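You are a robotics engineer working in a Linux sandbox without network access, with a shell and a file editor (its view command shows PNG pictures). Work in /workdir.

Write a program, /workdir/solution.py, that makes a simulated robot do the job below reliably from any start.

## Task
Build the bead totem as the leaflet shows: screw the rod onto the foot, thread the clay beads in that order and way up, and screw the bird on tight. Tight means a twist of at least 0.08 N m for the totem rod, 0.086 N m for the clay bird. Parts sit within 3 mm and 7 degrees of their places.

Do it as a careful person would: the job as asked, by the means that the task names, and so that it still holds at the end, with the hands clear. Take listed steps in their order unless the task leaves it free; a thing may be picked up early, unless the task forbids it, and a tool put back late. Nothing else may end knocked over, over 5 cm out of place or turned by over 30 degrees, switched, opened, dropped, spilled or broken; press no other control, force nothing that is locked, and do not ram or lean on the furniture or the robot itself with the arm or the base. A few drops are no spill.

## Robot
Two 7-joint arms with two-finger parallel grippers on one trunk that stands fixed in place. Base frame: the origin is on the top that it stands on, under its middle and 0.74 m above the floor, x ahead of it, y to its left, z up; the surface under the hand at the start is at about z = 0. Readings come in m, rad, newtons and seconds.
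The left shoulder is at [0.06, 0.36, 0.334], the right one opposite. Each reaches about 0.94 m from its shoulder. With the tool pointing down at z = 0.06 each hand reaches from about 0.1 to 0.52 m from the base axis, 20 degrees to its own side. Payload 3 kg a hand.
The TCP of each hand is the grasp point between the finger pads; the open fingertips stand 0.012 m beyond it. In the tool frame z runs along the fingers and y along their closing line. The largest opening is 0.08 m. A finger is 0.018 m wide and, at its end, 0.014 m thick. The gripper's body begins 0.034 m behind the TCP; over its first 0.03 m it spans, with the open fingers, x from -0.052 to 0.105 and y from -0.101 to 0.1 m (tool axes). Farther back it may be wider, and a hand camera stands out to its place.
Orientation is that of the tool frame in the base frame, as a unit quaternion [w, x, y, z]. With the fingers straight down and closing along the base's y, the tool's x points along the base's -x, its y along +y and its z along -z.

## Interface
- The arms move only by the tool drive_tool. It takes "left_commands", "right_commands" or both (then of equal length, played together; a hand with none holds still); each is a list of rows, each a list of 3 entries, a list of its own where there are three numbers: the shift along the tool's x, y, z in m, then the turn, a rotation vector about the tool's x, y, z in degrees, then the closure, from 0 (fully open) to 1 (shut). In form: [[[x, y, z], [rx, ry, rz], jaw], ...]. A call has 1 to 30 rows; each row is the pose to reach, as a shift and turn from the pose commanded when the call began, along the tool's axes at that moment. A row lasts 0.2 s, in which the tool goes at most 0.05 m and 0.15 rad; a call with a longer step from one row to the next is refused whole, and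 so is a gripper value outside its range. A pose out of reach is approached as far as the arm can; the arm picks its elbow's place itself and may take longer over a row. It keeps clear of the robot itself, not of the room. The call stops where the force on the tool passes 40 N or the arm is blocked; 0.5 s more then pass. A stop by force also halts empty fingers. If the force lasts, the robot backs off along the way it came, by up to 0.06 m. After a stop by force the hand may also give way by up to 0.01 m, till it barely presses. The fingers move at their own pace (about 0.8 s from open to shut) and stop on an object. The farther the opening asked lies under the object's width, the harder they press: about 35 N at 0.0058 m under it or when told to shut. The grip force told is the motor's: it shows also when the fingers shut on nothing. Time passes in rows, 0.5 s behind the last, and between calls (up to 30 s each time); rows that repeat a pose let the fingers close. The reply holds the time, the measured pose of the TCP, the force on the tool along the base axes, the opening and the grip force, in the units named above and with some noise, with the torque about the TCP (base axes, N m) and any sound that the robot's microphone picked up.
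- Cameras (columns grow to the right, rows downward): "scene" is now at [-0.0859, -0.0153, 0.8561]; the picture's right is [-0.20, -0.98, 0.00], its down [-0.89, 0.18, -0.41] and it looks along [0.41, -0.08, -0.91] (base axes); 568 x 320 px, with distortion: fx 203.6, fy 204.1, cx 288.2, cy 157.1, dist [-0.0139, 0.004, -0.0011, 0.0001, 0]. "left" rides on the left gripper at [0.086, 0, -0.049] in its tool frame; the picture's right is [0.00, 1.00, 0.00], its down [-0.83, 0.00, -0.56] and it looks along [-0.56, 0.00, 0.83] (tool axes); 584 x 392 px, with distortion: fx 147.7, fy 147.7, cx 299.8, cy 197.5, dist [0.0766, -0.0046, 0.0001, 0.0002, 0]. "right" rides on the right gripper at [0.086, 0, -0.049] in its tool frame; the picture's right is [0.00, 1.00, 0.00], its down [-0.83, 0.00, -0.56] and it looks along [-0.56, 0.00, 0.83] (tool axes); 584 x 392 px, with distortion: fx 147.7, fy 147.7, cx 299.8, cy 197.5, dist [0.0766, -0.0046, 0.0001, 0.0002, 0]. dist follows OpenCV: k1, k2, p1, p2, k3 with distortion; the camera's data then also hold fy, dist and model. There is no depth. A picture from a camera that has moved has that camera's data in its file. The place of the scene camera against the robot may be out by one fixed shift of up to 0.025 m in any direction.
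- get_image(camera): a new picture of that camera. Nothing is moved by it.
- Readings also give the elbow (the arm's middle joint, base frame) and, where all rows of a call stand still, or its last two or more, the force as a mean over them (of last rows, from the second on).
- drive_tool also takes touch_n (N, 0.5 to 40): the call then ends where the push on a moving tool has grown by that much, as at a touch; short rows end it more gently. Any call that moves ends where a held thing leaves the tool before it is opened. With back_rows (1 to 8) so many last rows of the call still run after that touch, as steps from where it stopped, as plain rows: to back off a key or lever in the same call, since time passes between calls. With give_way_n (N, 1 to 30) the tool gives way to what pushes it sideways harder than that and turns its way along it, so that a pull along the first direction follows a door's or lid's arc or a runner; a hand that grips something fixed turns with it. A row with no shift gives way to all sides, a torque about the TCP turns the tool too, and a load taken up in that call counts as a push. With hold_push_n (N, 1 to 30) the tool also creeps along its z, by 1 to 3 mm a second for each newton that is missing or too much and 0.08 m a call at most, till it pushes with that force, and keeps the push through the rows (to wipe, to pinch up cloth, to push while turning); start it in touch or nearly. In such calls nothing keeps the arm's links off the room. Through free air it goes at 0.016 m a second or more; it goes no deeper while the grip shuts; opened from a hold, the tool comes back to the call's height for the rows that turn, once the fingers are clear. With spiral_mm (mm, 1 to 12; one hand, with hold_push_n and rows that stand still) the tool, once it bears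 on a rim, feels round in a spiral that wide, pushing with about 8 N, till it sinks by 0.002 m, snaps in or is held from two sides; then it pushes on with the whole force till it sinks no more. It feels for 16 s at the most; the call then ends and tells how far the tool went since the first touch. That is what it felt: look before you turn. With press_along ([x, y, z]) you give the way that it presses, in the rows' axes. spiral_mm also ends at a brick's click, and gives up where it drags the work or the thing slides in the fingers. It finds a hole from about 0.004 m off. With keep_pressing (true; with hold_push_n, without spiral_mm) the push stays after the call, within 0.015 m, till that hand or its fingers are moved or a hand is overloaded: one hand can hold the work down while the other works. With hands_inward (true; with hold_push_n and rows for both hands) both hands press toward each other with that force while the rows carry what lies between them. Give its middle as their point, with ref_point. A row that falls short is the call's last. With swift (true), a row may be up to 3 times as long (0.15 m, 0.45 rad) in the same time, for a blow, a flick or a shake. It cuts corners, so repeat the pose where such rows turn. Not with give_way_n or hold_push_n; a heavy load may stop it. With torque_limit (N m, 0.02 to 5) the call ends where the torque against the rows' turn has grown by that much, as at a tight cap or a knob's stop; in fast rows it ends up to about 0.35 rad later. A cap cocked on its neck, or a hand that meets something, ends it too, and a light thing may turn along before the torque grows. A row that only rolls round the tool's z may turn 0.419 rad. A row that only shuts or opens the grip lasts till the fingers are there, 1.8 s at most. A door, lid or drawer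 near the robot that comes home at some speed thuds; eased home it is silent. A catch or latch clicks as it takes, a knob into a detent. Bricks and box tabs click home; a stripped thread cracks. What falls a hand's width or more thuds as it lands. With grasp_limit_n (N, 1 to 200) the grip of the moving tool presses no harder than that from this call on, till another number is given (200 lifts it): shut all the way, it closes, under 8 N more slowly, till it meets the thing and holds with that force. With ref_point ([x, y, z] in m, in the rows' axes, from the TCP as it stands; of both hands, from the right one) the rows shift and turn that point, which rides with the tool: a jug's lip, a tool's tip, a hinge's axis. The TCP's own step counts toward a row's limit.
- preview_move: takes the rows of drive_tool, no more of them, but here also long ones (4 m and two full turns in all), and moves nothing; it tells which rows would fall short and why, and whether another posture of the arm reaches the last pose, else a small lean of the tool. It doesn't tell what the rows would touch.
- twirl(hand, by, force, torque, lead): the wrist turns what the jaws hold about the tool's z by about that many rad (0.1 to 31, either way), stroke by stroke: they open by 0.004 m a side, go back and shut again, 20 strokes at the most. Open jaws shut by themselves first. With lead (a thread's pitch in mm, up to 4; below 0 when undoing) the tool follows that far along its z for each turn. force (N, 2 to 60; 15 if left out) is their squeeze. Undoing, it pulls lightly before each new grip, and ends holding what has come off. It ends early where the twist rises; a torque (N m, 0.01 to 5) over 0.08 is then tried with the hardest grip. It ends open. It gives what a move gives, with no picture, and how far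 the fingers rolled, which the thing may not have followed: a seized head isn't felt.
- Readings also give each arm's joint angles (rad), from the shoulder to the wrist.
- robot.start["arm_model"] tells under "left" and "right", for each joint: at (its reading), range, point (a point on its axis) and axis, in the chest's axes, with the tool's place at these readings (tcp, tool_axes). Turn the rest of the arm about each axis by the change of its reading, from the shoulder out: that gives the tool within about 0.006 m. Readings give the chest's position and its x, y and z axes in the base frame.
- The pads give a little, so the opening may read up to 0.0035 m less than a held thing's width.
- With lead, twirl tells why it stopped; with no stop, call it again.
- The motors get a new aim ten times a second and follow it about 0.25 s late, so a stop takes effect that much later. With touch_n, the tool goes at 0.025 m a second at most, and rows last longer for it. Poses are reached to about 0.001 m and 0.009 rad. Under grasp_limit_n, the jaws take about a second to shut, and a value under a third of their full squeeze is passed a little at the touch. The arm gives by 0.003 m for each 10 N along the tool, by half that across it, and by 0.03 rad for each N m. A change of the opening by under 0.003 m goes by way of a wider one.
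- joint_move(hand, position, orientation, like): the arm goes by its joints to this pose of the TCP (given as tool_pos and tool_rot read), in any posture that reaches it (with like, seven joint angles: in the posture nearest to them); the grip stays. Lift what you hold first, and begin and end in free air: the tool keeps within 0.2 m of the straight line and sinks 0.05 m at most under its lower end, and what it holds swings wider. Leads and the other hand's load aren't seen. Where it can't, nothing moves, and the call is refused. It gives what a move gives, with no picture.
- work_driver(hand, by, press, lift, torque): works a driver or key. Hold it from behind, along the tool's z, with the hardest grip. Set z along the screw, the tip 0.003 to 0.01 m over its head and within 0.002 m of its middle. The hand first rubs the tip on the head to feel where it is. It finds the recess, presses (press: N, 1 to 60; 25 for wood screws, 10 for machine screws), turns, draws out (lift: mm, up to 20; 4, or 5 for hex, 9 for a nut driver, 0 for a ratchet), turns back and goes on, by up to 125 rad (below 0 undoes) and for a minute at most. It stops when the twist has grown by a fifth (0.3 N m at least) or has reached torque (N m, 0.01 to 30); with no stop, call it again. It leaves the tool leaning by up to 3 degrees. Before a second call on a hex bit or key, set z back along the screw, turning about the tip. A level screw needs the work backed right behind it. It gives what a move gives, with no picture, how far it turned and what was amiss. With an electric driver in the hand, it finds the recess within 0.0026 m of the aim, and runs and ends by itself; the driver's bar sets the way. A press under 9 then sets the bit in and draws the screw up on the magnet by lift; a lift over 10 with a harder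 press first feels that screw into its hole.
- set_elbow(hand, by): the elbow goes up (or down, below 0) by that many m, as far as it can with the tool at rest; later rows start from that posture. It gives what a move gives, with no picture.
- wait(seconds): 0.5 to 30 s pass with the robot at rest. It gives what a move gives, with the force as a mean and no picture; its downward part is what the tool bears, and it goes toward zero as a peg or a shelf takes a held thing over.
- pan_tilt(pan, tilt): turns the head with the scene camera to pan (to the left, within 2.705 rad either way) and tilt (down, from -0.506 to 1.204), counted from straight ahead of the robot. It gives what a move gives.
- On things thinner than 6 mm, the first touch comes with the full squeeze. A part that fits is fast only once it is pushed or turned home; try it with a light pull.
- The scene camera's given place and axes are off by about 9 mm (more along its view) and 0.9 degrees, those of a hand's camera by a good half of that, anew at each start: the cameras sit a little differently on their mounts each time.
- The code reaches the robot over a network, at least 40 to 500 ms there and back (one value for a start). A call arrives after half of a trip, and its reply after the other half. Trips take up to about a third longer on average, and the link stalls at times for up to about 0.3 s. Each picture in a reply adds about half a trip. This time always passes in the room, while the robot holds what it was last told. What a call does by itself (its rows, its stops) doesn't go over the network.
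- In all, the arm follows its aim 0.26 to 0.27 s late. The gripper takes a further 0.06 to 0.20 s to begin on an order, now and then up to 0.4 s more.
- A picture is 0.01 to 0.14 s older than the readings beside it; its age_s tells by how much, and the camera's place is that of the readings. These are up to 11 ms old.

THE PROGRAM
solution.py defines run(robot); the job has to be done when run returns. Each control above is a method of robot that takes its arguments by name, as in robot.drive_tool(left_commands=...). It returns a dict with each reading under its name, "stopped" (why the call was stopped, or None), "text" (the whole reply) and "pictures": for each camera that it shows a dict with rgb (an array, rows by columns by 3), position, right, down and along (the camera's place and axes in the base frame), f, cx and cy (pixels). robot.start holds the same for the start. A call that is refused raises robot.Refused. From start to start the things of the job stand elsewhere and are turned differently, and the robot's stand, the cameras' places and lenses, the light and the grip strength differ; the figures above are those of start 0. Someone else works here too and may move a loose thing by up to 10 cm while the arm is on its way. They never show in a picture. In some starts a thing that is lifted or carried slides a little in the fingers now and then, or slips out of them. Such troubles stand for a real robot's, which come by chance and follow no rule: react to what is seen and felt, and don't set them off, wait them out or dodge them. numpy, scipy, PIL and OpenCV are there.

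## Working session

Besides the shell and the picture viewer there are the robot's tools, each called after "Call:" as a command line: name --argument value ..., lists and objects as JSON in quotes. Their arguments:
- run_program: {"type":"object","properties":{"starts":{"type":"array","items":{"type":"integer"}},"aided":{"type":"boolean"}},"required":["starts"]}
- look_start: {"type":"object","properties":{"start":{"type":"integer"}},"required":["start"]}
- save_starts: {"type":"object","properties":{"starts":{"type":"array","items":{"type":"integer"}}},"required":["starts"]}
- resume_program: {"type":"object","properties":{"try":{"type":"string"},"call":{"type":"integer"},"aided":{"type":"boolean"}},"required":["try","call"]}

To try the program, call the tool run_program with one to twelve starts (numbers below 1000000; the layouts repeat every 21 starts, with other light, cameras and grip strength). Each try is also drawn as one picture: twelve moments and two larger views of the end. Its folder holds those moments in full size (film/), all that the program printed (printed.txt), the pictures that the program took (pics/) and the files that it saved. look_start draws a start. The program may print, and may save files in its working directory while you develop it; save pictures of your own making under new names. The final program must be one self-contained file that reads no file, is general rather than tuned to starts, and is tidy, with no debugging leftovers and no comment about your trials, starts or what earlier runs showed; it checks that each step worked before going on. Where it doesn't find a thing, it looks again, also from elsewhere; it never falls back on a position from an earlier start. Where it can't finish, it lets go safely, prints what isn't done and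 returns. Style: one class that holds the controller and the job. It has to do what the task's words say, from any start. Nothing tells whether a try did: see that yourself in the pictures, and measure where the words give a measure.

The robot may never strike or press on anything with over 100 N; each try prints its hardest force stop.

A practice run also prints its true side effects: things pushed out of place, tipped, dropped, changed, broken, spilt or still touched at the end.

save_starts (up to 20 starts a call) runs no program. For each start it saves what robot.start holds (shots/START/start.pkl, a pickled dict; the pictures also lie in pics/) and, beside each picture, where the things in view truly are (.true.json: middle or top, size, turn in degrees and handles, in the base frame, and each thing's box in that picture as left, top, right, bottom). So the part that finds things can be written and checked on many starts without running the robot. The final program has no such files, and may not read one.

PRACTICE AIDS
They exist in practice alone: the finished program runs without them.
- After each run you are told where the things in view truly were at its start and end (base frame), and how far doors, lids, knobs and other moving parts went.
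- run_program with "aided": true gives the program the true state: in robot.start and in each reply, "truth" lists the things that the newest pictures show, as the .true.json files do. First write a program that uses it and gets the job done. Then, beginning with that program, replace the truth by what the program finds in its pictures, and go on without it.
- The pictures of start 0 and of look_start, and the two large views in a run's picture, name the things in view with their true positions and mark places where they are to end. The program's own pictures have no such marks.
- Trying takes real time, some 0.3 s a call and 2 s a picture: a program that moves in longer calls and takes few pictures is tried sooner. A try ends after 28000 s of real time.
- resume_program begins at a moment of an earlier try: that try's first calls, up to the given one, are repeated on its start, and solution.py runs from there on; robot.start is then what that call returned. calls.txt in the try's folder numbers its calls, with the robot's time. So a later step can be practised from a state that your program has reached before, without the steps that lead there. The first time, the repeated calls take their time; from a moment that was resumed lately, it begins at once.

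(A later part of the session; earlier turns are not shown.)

View /workdir/v/a.png

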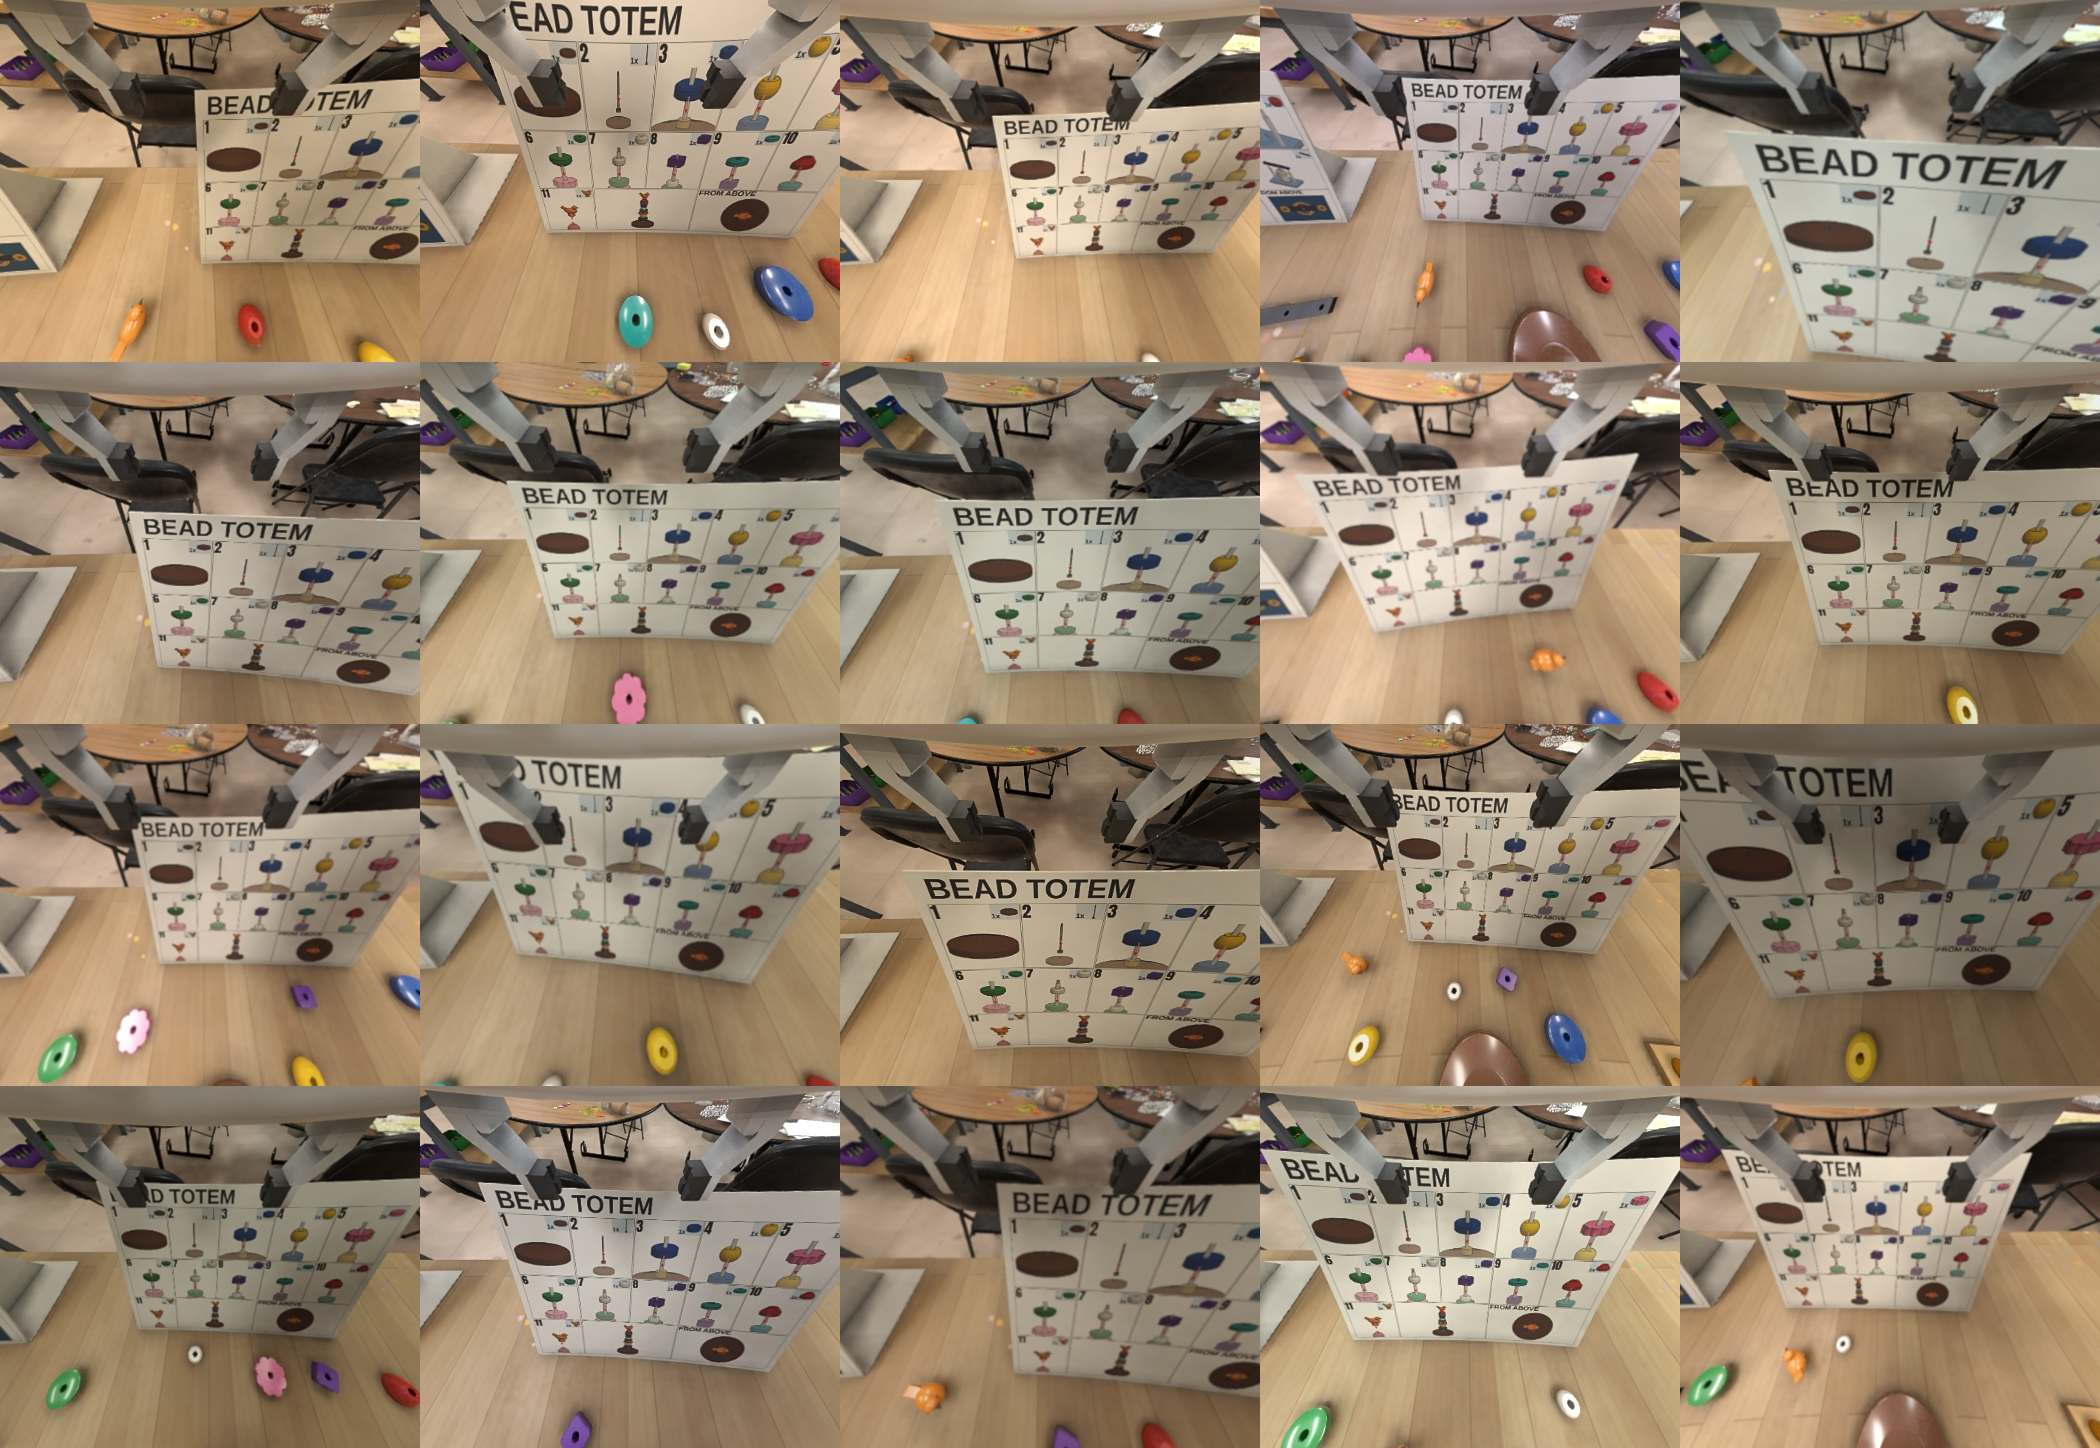

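```bash
cd /workdir; python3 -c "import matplotlib; print(matplotlib.__version__)"; pip list 2>/dev/null; which gcc g++ cc; python3 -c "
import json,pickle,glob,numpy as np,cv2
im=np.full((800,1200,3),255,np.uint8)
P=lambda p:(int(600-p[1]*900),int(720-p[0]*900))
col=dict(drum=(200,80,0),ball=(0,200,230),flower=(200,130,255),bowl=(0,160,0),barrel=(170,170,170),block=(160,0,120),wheel=(180,180,0),cone=(0,0,220),bird=(0,130,255))
for s in range(21):
    T={}
    for c in ['scene','left','right']:
        for t in json.load(open(f'shots/{s}/pics/000_{c}.true.json'))['things']: T[t['name']]=t
    C=[np.array(t['centre'][:2]) for n,t in T.items() if 'clay' in n]
    f=np.array(T['totem rod']['centre'][:2])+[-0.04,0.29]
    print(s,len(C),'min gap',round(min(np.linalg.norm(a-b) for i,a in enumerate(C) for b in C[:i]),3),'foot',round(min(np.linalg.norm(a-f) for a in C),3),round(max(np.linalg.norm(a-f) for a in C),3),'rod',round(min(np.linalg.norm(a-T['totem rod']['centre'][:2]) for a in C),3),'leaf x',T['leaflet']['centre'][0],'maxx',max(a[0] for a in C))
    for n,t in T.items():
        k=n.split()[1] if ' ' in n else n
        if k in col: cv2.circle(im,P(t['centre']),8,col[k],-1)
        elif k=='foot': cv2.circle(im,P(t['centre']),61,(30,50,90),1)
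        elif k=='rod': cv2.circle(im,P(t['centre']),12,(0,0,0),2)
for y in (.36,-.36): cv2.circle(im,P((.06,y)),90,(0,0,0),1)
for x in range(0,8): cv2.line(im,P((x/10,1)),P((x/10,-1)),(220,220,220))
for y in range(-6,7): cv2.line(im,P((-1,y/10)),P((1,y/10)),(220,220,220))
cv2.imwrite('v/a.png',im)
"
```

```text
0 9 min gap 0.089 foot 0.132 0.399 rod 0.106 leaf x 0.592 maxx 0.507
1 8 min gap 0.094 foot 0.143 0.302 rod 0.124 leaf x 0.599 maxx 0.427
2 9 min gap 0.074 foot 0.113 0.265 rod 0.087 leaf x 0.605 maxx 0.465
3 9 min gap 0.083 foot 0.127 0.392 rod 0.107 leaf x 0.595 maxx 0.377
4 9 min gap 0.082 foot 0.156 0.333 rod 0.082 leaf x 0.58 maxx 0.4
5 9 min gap 0.085 foot 0.138 0.385 rod 0.076 leaf x 0.552 maxx 0.396
6 9 min gap 0.079 foot 0.108 0.271 rod 0.169 leaf x 0.533 maxx 0.352
7 9 min gap 0.065 foot 0.128 0.382 rod 0.097 leaf x 0.59 maxx 0.42
8 9 min gap 0.079 foot 0.12 0.296 rod 0.095 leaf x 0.603 maxx 0.447
9 9 min gap 0.079 foot 0.128 0.258 rod 0.101 leaf x 0.579 maxx 0.424
10 9 min gap 0.068 foot 0.147 0.267 rod 0.141 leaf x 0.597 maxx 0.436
11 9 min gap 0.088 foot 0.14 0.402 rod 0.103 leaf x 0.601 maxx 0.468
12 9 min gap 0.1 foot 0.113 0.329 rod 0.099 leaf x 0.532 maxx 0.369
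13 9 min gap 0.072 foot 0.156 0.366 rod 0.093 leaf x 0.595 maxx 0.44
14 9 min gap 0.083 foot 0.13 0.297 rod 0.154 leaf x 0.58 maxx 0.448
15 9 min gap 0.097 foot 0.146 0.398 rod 0.108 leaf x 0.562 maxx 0.46
16 9 min gap 0.098 foot 0.174 0.327 rod 0.107 leaf x 0.601 maxx 0.465
17 9 min gap 0.085 foot 0.145 0.426 rod 0.087 leaf x 0.591 maxx 0.411
18 9 min gap 0.081 foot 0.139 0.391 rod 0.118 leaf x 0.572 maxx 0.465
19 9 min gap 0.13 foot 0.156 0.413 rod 0.11 leaf x 0.6 maxx 0.428
20 9 min gap 0.08 foot 0.123 0.33 rod 0.128 leaf x 0.577 maxx 0.414Traceback (most recent call last):
  File "<string>", line 1, in <module>
    import matplotlib; print(matplotlib.__version__)
    ^^^^^^^^^^^^^^^^^
ModuleNotFoundError: No module named 'matplotlib'
which: no gcc in (/usr/local/sbin:/usr/local/bin:/usr/sbin:/usr/bin:/sbin:/bin)
which: no g++ in (/usr/local/sbin:/usr/local/bin:/usr/sbin:/usr/bin:/sbin:/bin)
which: no cc in (/usr/local/sbin:/usr/local/bin:/usr/sbin:/usr/bin:/sbin:/bin)
```

View /workdir/v/a.png

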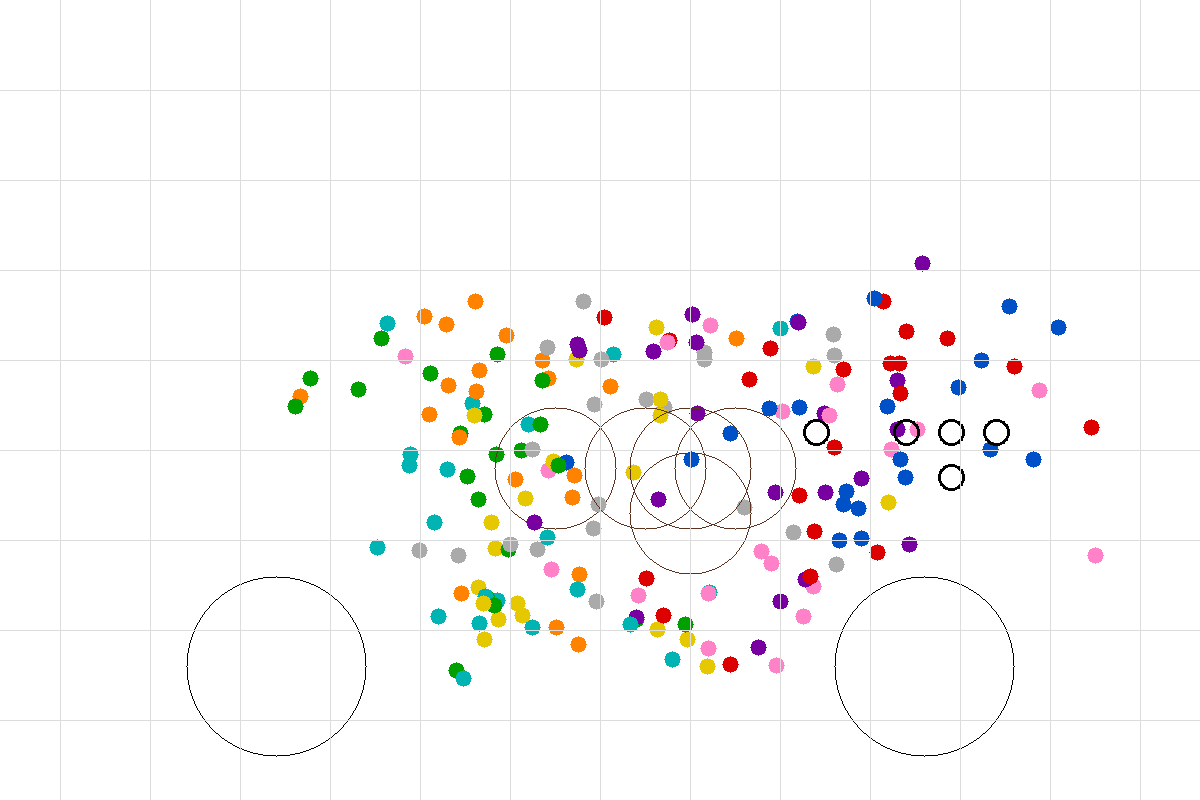

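```bash
mkdir -p /workdir/dev; cd /workdir; cat > dev/base.py <<'EOF'
import pickle, time
import numpy as np, cv2
from scipy.spatial.transform import Rotation as Rot

def tool_rot(az, tilt, roll=0.0):
    """tool z leans by tilt from straight down toward azimuth az; the camera is on the upper (far) side"""
    d = np.array([np.cos(az), np.sin(az), 0.0]); up = np.array([0, 0, 1.0])
    z = np.sin(tilt) * d - np.cos(tilt) * up
    x = np.cos(tilt) * d + np.sin(tilt) * up
    return np.column_stack([x, np.cross(z, x), z]) @ Rot.from_rotvec([0, 0, roll]).as_matrix()

class X:
    def __init__(s, robot):
        s.robot = robot; s.r = robot.start; s.jaw = {h: (0.0 if robot.start[h+'_finger_force']<3 and robot.start[h+'_opening']>0.078 else (1.0 if robot.start[h+'_finger_force']>=3 else 1-robot.start[h+'_opening']/0.08)) for h in ('left','right')}; s.truth = {}; s.n = 0
        s.note(robot.start)
    def note(s, r):
        if 'left_tool_pos' in r: s.r = r
        for t in (r.get('truth') or []):
            if isinstance(t, dict): s.truth[t['name']] = t
        return r
    def pose(s, h):
        w, x, y, z = s.r[h + '_tool_rot']
        return np.array(s.r[h + '_tool_pos']), Rot.from_quat([x, y, z, w]).as_matrix()
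    def go(s, h, p=None, R=None, jaw=None, step=0.04, turn=0.13, hold=0, **kw):
        p0, R0 = s.pose(h)
        p = p0 if p is None else np.array(p, float); R = R0 if R is None else R
        if jaw is not None: s.jaw[h] = jaw
        while True:
            p0, R0 = s.pose(h)
            d = R0.T @ (p - p0); w = Rot.from_matrix(R0.T @ R).as_rotvec()
            n = int(max(1, np.ceil(np.linalg.norm(d) / step), np.ceil(np.linalg.norm(w) / turn)))
            rows = [[(d * k / n).tolist(), np.degrees(w * k / n).tolist(), s.jaw[h]] for k in range(1, n + 1)]
            rows += [rows[-1]] * hold
            r = s.note(s.robot.drive_tool(**{h + '_commands': rows[:30]}, **kw))
            if r['stopped']: print('STOP', r['stopped'])
            if len(rows) <= 30 or r['stopped']: break
        e = s.pose(h)[0] - p
        if np.linalg.norm(e) > 0.003: print('short', h, e.round(4))
        return r
    def jm(s, h, p, R, like=None):
        x, y, z, w = Rot.from_matrix(R).as_quat()
        kw = {} if like is None else {'like': [float(v) for v in like]}
        try:
            r = s.note(s.robot.joint_move(hand=h, position=[float(v) for v in p], orientation=[w, x, y, z], **kw))
            if r['stopped']: print('STOP', r['stopped'])
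            return r
        except s.robot.Refused as e:
            print('refused', e)
    def pic(s, cam, tag=''):
        r = s.note(s.robot.get_image(camera=cam))
        s.n += 1
        pickle.dump(dict(pic=r['pictures'][cam], cam=cam, truth=dict(s.truth), r={k: v for k, v in s.r.items() if k != 'pictures'}), open(f'p{s.n:03d}_{cam}_{tag}.pkl', 'wb'))
        return r
    def show(s, h, tag=''):
        r = s.r
        print(tag, 't', r['clock'], 'p', r[h + '_tool_pos'], 'F', r[h + '_force'], 'M', r[h + '_moment'], 'open', r[h + '_opening'], r[h + '_finger_force'], 'q', r[h + '_joint angles'], r['stopped'] or '')
EOF
cat > dev/e1.py <<'EOF'
def run(robot):
    s = X(robot)
    print([a for a in dir(robot) if not a.startswith('_')])
    print(robot.start.get('truth'))
    D = tool_rot(np.pi, 0)
    r = s.go('left', [0.5, -0.07, 0.36]); print(r['text'], list(r.keys()), list(r['pictures']))
    s.go('left', [0.42, -0.08, 0.33]); r = s.pic('left', 'leaf'); print(r['text'], list(r.keys()))
    s.go('left', [0.47, -0.08, 0.16], tool_rot(np.pi, -0.3)); s.pic('left', 'leaf')
    s.go('left', [0.47, 0.04, 0.16], tool_rot(np.pi, -0.3)); s.pic('left', 'leaf')
    s.go('left', [0.47, -0.2, 0.16], tool_rot(np.pi, -0.3)); s.pic('left', 'leaf')
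    s.go('left', [0.27, -0.15, 0.16], D)
    s.go('left', [0.27, -0.15, 0.06], D); s.pic('left', 'foot')
    s.go('left', [0.27, -0.15, 0.12], D)
    s.go('left', [0.38, 0.064, 0.07], D); s.pic('left', 'bird')
    s.go('left', [0.35, 0.1, 0.3], D)
    s.go('right', [0.32, -0.44, 0.23], D); s.pic('right', 'rod')
    s.go('right', [0.35, -0.3, 0.35], D)
    r = s.jm('right', [0.35, -0.12, 0.30], tool_rot(np.pi / 2, np.radians(100))); print(r and r['text'])
    s.pic('right', 'hand'); s.pic('scene')
    s.go('left', [0.35, 0.1, 0.3], tool_rot(np.pi/2, 0)); s.pic('right', 'hand'); s.pic('left', 'hand')
    s.go('left', [0.35, 0.1, 0.3], D)
    s.go('left', [0.35, 0.15, 0.3], tool_rot(-np.pi/2, 0)); s.pic('right', 'hand'); s.show('left')
    s.go('left', [0.35, 0.3, 0.3], D)
    r = s.jm('right', [0.3, -0.1, 0.30], tool_rot(np.pi*.8, np.radians(60))); s.show('right')
    s.pic('right', 'post')
    print(robot.preview_move(right_commands=[[[0,0,0.1],[0,0,0],0],[[0,0,0.3],[0,0,0],0],[[0,0,0.9],[0,0,0],0]]))
EOF
cat dev/base.py dev/e1.py > solution.py
```

```text
(no output)
```

Call:
run_program --starts '[0]' --aided true

```text
start 0: the program ran to its end; ended at 44 s after 32 calls; force stops 0; side effects: none; picture: runs/004_start0/film.png
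truly, at the start (base frame, m): clay drum bead middle [0.269, -0.339, 0.01], turned 97.0 degrees; clay ball bead middle [0.191, 0.116, 0.015], turned 81.0 degrees; clay flower bead middle [0.148, -0.237, 0.008], turned 179.0 degrees; clay bowl bead middle [0.112, -0.041, 0.011], turned 98.0 degrees; clay barrel bead middle [0.408, -0.116, 0.009], turned -161.0 degrees; clay block bead middle [0.507, -0.358, 0.01], turned -150.0 degrees; clay wheel bead middle [0.435, -0.201, 0.008], turned 75.0 degrees; clay cone bead middle [0.325, -0.546, 0.012], turned -18.0 degrees; totem rod middle [0.32, -0.44, 0.107], turned 180.0 degrees; clay bird middle [0.399, 0.064, 0.023], turned 11.0 degrees; leaflet middle [0.592, -0.079, 0.133], turned -89.0 degrees; totem foot middle [0.28, -0.15, 0.022], turned -90.0 degrees
truly, at the end (base frame, m): clay drum bead middle [0.269, -0.339, 0.01], turned 97.0 degrees; clay ball bead middle [0.191, 0.116, 0.015], turned 81.0 degrees; clay flower bead middle [0.148, -0.237, 0.008], turned 179.0 degrees; clay bowl bead middle [0.112, -0.041, 0.011], turned 98.0 degrees; clay barrel bead middle [0.408, -0.116, 0.009], turned -161.0 degrees; clay block bead middle [0.507, -0.358, 0.01], turned -150.0 degrees; clay wheel bead middle [0.435, -0.201, 0.008], turned 75.0 degrees; clay cone bead middle [0.325, -0.546, 0.012], turned -18.0 degrees; totem rod middle [0.32, -0.44, 0.107], turned 180.0 degrees; clay bird middle [0.399, 0.064, 0.023], turned 11.0 degrees; totem foot middle [0.28, -0.15, 0.022], turned -90.0 degrees; wick bridge middle [0.35, 0.285, 0.006], turned -86.0 degrees; thumb nut middle [0.288, 0.235, 0.008], turned -180.0 degrees; mold collar middle [0.245, 0.33, 0.009], turned -90.0 degrees; thumb nut middle [0.225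, 0.245, 0.008], turned -180.0 degrees; mold foot middle [0.29, 0.47, 0.059], turned -90.0 degrees
es the last pose from here)", 'right hand would fall short': "row 3 (row 3: the arm would meet the robot's body; short by 0.536 m and 0.0 rad; no clear posture reaches the last pose from here)", 'truth': [{'name': 'clay drum bead', 'centre': [0.269, -0.339, 0.01], 'size': [0.054, 0.054, 0.02], 'yaw': 97.0, 'tilt': 0, 'foot_top_z': [0.0, 0.02]}, {'name': 'clay ball bead', 'centre': [0.191, 0.116, 0.015], 'size': [0.04, 0.04, 0.03], 'yaw': 81.0, 'tilt': 0, 'foot_top_z': [0.0, 0.03]}, {'name': 'clay flower bead', 'centre': [0.148, -0.237, 0.008], 'size': [0.052, 0.052, 0.016], 'yaw': 179.0, 'tilt': 0, 'foot_top_z': [0.0, 0.016]}, {'name': 'clay bowl bead', 'centre': [0.112, -0.041, 0.011], 'size': [0.048, 0.048, 0.021], 'yaw': 98.0, 'tilt': 0, 'foot_top_z': [0.0, 0.021]}, {'name': 'clay barrel bead', 'centre': [0.408, -0.116, 0.009], 'size': [0.028, 0.028, 0.018], 'yaw': -161.0, 'tilt': 0, 'foot_top_z': [0.0, 0.018]}, {'name': 'clay block bead', 'centre': [0.507, -0.358, 0.01], 'size': [0.032, 0.032, 0.02], 'yaw': -150.0, 'tilt': 0, 'foot_top_z': [0.0, 0.02]}, {'name': 'clay wheel bead', 'centre': [0.435, -0.201, 0.008], 'size': [0.044, 0.044, 0.016], 'yaw': 75.0, 'tilt': 0, 'foot_top_z': [0.0, 0.016]}, {'name': 'clay cone bead', 'centre': [0.325, -0.546, 0.012], 'size': [0.042, 0.042, 0.024], 'yaw': -18.0, 'tilt': 0, 'foot_top_z': [0.0, 0.024]}, {'name': 'totem rod', 'centre': [0.32, -0.44, 0.107], 'size': [0.026, 0.026, 0.191], 'yaw': 180.0, 'tilt': 0, 'foot_top_z': [0.012, 0.203]}, {'name': 'clay bird', 'centre': [0.399, 0.064, 0.023], 'size': [0.06, 0.027, 0.046], 'yaw': 11.0, 'tilt': 0, 'foot_top_z': [0.0, 0.046]}, {'name': 'totem foot', 'centre': [0.28, -0.15, 0.022], 'size':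 [0.136, 0.136, 0.043], 'yaw': -90.0, 'tilt': 0, 'foot_top_z': [0.0, 0.043]}, {'name': 'wick bridge', 'centre': [0.35, 0.285, 0.006], 'size': [0.132, 0.02, 0.012], 'yaw': -86.0, 'tilt': 0, 'foot_top_z': [0.0, 0.012]}, {'name': 'thumb nut', 'centre': [0.288, 0.235, 0.008], 'size': [0.028, 0.028, 0.016], 'yaw': -180.0, 'tilt': 0, 'foot_top_z': [0.0, 0.016]}, {'name': 'mold collar', 'centre': [0.245, 0.33, 0.009], 'size': [0.058, 0.058, 0.018], 'yaw': -90.0, 'tilt': 0, 'foot_top_z': [0.0, 0.018]}, {'name': 'thumb nut', 'centre': [0.225, 0.245, 0.008], 'size': [0.028, 0.028, 0.016], 'yaw': -180.0, 'tilt': 0, 'foot_top_z': [0.0, 0.016]}, {'name': 'mold foot', 'centre': [0.29, 0.47, 0.059], 'size': [0.15, 0.1, 0.118], 'yaw': -90.0, 'tilt': 0, 'foot_top_z': [0.0, 0.118]}], 'pictures': {}}
```

```bash
cd /workdir; ls runs/004_start0 runs/004_start0/pics runs/004_start0/film; cut -c1-700 runs/004_start0/printed.txt | head -90; head -c 1500 runs/004_start0/calls.txt
```

```text
runs/004_start0:
calls.txt
film
film.png
p001_left_leaf.pkl
p002_left_leaf.pkl
p003_left_leaf.pkl
p004_left_leaf.pkl
p005_left_foot.pkl
p006_left_bird.pkl
p007_right_rod.pkl
p008_right_hand.pkl
p009_scene_.pkl
p010_right_hand.pkl
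p011_left_hand.pkl
p012_right_hand.pkl
p013_right_post.pkl
pics
printed.txt
solution.py

runs/004_start0/film:
00_0s.png
01_7s.png
02_7s.png
03_13s.png
04_19s.png
05_26s.png
06_26s.png
07_27s.png
08_34s.png
09_41s.png
10_41s.png
11_44s.png

runs/004_start0/pics:
000_left.json
000_left.png
000_right.json
000_right.png
000_scene.json
000_scene.png
003_left.json
003_left.png
005_left.json
005_left.png
008_left.json
008_left.png
010_left.json
010_left.png
014_left.json
014_left.png
017_left.json
017_left.png
021_right.json
021_right.png
025_right.json
025_right.png
026_scene.json
026_scene.png
028_right.json
028_right.png
029_left.json
029_left.png
033_right.json
033_right.png
037_right.json
037_right.png
['Refused', 'start']
[{'name': 'clay drum bead', 'centre': [0.269, -0.339, 0.01], 'size': [0.054, 0.054, 0.02], 'yaw': 97.0, 'tilt': 0, 'foot_top_z': [0.0, 0.02]}, {'name': 'clay ball bead', 'centre': [0.191, 0.116, 0.015], 'size': [0.04, 0.04, 0.03], 'yaw': 81.0, 'tilt': 0, 'foot_top_z': [0.0, 0.03]}, {'name': 'clay flower bead', 'centre': [0.148, -0.237, 0.008], 'size': [0.052, 0.052, 0.016], 'yaw': 179.0, 'tilt': 0, 'foot_top_z': [0.0, 0.016]}, {'name': 'clay bowl bead', 'centre': [0.112, -0.041, 0.011], 'size': [0.048, 0.048, 0.021], 'yaw': 98.0, 'tilt': 0, 'foot_top_z': [0.0, 0.021]}, {'name': 'clay barrel bead', 'centre': [0.408, -0.116, 0.009], 'size': [0.028, 0.028, 0.018], 'yaw': -161.0, 'tilt': 0, 'foo
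clock: 1.2
left_tool_pos: [0.5028, -0.0699, 0.3593]
left_tool_rot: [0.001, -0.001, 1.0, -0.001]
left_force: [0.7, 0.9, -0.2]
left_moment: [-0.04, 0.02, 0.01]
left_opening: 0.0802
left_finger_force: 0.1
left_joint angles: [-0.099, 0.318, 0.981, 1.744, -0.281, 1.227, 0.956]
left_elbow: [0.2095, 0.3063, 0.6212]
right_tool_pos: [0.3063, -0.4749, 0.329]
right_tool_rot: [0.0, 0.0, 1.0, 0.0]
right_force: [-0.8, 0.2, 1.0]
right_moment: [-0.02, -0.01, 0.02]
right_opening: 0.08
right_finger_force: 0.1
right_joint angles: [0.042, -1.018, -0.422, 2.834, -0.37, 1.302, -0.087]
right_elbow: [-0.1658, -0.4018, 0.5661]
left joints allow a turn about the tool's z of: [5.061, -1.222]
chest position: [0.0, 0.0, 0.3341]
chest axes: [[1.0, 0.0, 0.0], [0.0, 1.0, 0.0], [0.0, 0.0, 1.0]]
head pan, tilt: [-0.202, 1.143] ['stopped', 'text', 'clock', 'left_tool_pos', 'left_tool_rot', 'left_force', 'left_moment', 'left_opening', 'left_finger_force', 'left_joint angles', 'left_elbow', 'right_tool_pos', 'right_tool_rot', 'right_force', 'right_moment', 'right_opening', 'right_finger_force', 'right_joint angles', 'right_elbow', "left joints allow a turn about the tool's z of", 'chest position', 'chest axes', 'head pan, tilt', 'truth', 'pictures'] []
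taken ['stopped', 'text', 'taken', 'truth', 'pictures']
short left [-0.0058 -0.0006  0.003 ]
short left [ 0.0014  0.0012 -0.0046]
short left [ 0.0025 -0.0012 -0.0029]
short left [-0.0005  0.0008  0.0057]
clock: 26.0
left_tool_pos: [0.3483, 0.1004, 0.3005]
left_tool_rot: [0.002, -0.002, 1.0, 0.002]
left_force: [-0.2, 0.5, 0.2]
left_moment: [0.02, 0.01, -0.03]
left_opening: 0.0802
left_finger_force: 0.0
left_joint angles: [-0.051, -0.614, 0.747, 2.599, 0.457, 1.066, 0.368]
left_elbow: [-0.0674, 0.299, 0.6293]
right_tool_pos: [0.3501, -0.1197, 0.3]
right_tool_rot: [-0.541, 0.455, 0.455, 0.542]
right_force: [0.0, -0.7, 0.5]
right_moment: [-0.02, 0.02, 0.0]
right_opening: 0.08
right_finger_force: 0.1
right_joint angles: [0.62, -0.218, -0.536, 2.906, 1.682, 1.588, 0.412]
right_elbow: [0.0854, -0.3921, 0.6576]
chest position: [0.0, 0.0, 0.3341]
chest axes: [[1.0, 0.0, 0.0], [0.0, 1.0, 0.0], [0.0, 0.0, 1.0]]
head pan, tilt: [-0.202, 1.143]
 t 37.4 p [0.3514, 0.1486, 0.2999] F [-0.5, -0.1, 0.0] M [-0.01, -0.01, 0.0] open 0.0802 0.1 q [-0.342, -0.874, 0.892, 2.649, 0.686, 1.227, 1.628] 
 t 43.2 p [0.3002, -0.0996, 0.3004] F [0.2, 0.4, 0.5] M [-0.03, -0.01, 0.02] open 0.08 0.0 q [0.202, -0.223, 0.173, 2.525, 0.843, 1.604, 0.656] 
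{'stopped': None, 'text': "right hand would fall short: row 3 (row 3: the arm would meet the robot's body; short by 0.536 m and 0.0 rad; no clear posture reaches the last pose from here)", 'right hand would fall short': "row 3 (row 3: the arm would meet the robot's body; short by 0.536 m and 0.0 rad; no clear posture reaches the last pose from here)", 'truth': [{'name': 'clay drum bead', 'centre': [0.269, -0.339, 0.01], 'size': [0.054, 0.054, 0.02], 'yaw': 97.0, 'tilt': 0, 'foot_top_z': [0.0, 0.02]}, {'name': 'clay ball bead', 'centre': [0.191, 0.116, 0.015], 'size': [0.04, 0.04, 0.03], 'yaw': 81.0, 'tilt': 0, 'foot_top_z': [0.0, 0.03]}, {'name': 'clay flower bead', 'centre': [0.148, -0.237,
1 1.2 s drive_tool
2 2.6 s drive_tool
3 2.9 s get_image
4 4.7 s drive_tool
5 4.9 s get_image
6 6.6 s drive_tool
7 6.8 s get_image
8 9.2 s drive_tool
9 9.4 s get_image
10 11.4 s drive_tool
11 12.8 s drive_tool
12 13.0 s get_image
13 14.3 s drive_tool
14 16.6 s drive_tool
15 16.8 s get_image
16 19.2 s drive_tool
17 20.6 s drive_tool
18 20.8 s get_image
19 22.6 s drive_tool
20 26.0 s joint_move
21 26.2 s get_image
22 26.5 s get_image
23 30.0 s drive_tool
24 30.2 s get_image
25 30.6 s get_image
26 34.0 s drive_tool
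27 37.4 s drive_tool
28 37.6 s get_image
29 41.0 s drive_tool
30 43.2 s joint_move
31 43.4 s get_image
32 43.8 s preview_move
```

View /workdir/runs/004_start0/film.png

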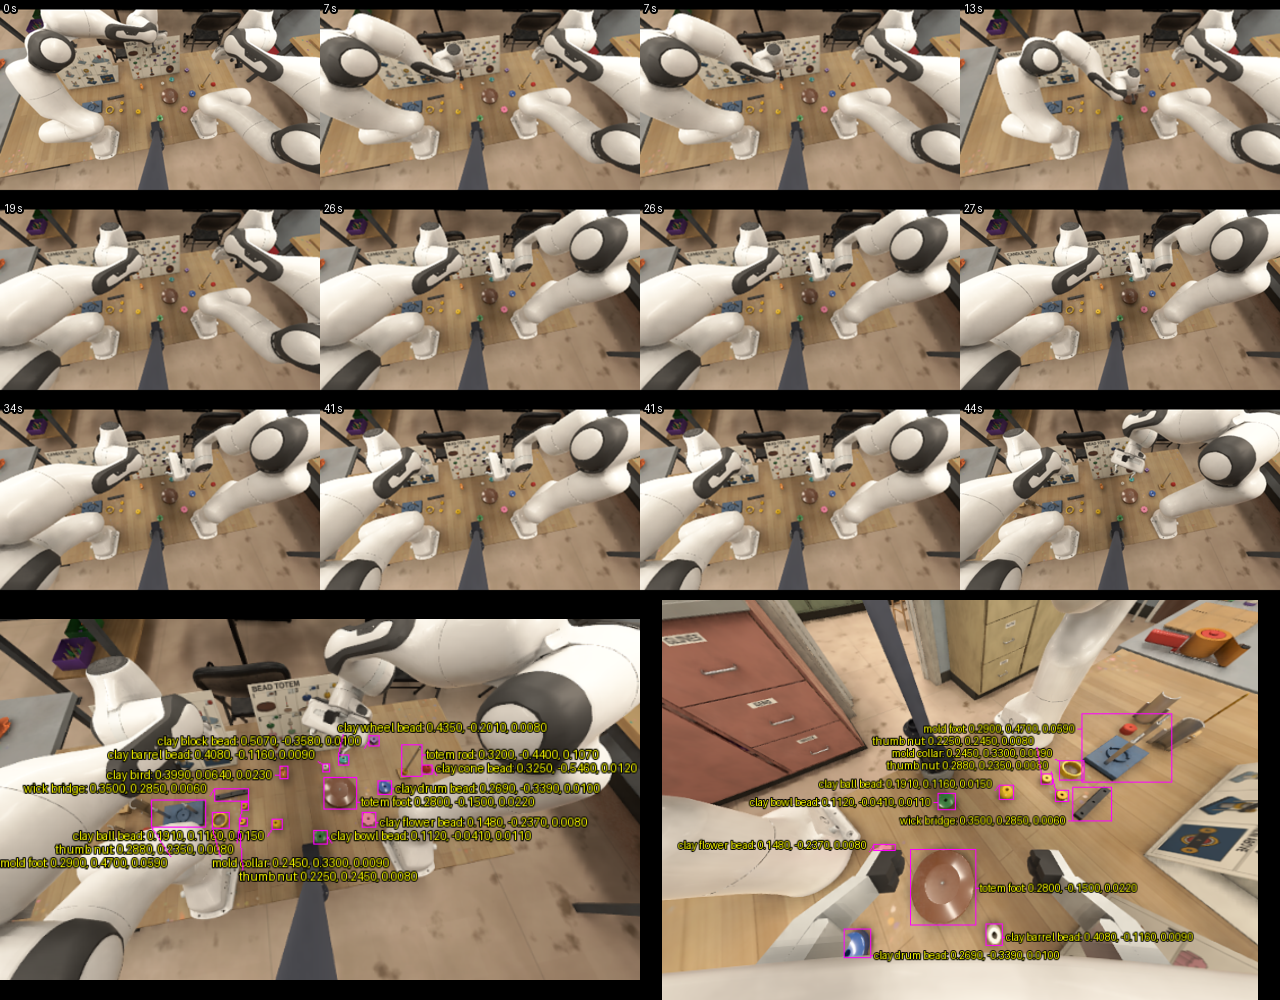

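```bash
cd /workdir; cat > dev/mont.py <<'EOF'
"""mont.py out cols scale [crop x0,y0,x1,y1|-] files..."""
import sys,pickle,numpy as np,cv2,os
out,cols,sc,crop=sys.argv[1],int(sys.argv[2]),float(sys.argv[3]),sys.argv[4]
ims=[]
for f in sys.argv[5:]:
    im=pickle.load(open(f,'rb'))['pic']['rgb'][:,:,::-1] if f.endswith('pkl') else cv2.imread(f)
    if crop.strip('r') not in ('-',''):
        x0,y0,x1,y1=map(int,crop.strip('r').split(',')); im=im[y0:y1,x0:x1]
    if crop.startswith('r'): im=im[::-1,::-1]
    im=cv2.resize(np.ascontiguousarray(im),None,fx=sc,fy=sc,interpolation=cv2.INTER_CUBIC if sc>=1 else cv2.INTER_AREA)
    cv2.putText(im,os.path.basename(f)[:-4],(2,12),0,0.45,(0,0,0),3);cv2.putText(im,os.path.basename(f)[:-4],(2,12),0,0.45,(0,255,255),1)
    ims.append(im)
H=max(i.shape[0] for i in ims);W=max(i.shape[1] for i in ims)
M=np.zeros((H*((len(ims)+cols-1)//cols),W*cols,3),np.uint8)
for k,i in enumerate(ims): M[k//cols*H:k//cols*H+i.shape[0],k%cols*W:k%cols*W+i.shape[1]]=i
cv2.imwrite(out,M)
EOF
R=runs/004_start0; python3 dev/mont.py v/a.png 3 1 r- $R/p00[2-7]*; python3 dev/mont.py v/b.png 2 2 100,0,500,300 $R/p008* $R/p01[012]*
```

```text
(no output)
```

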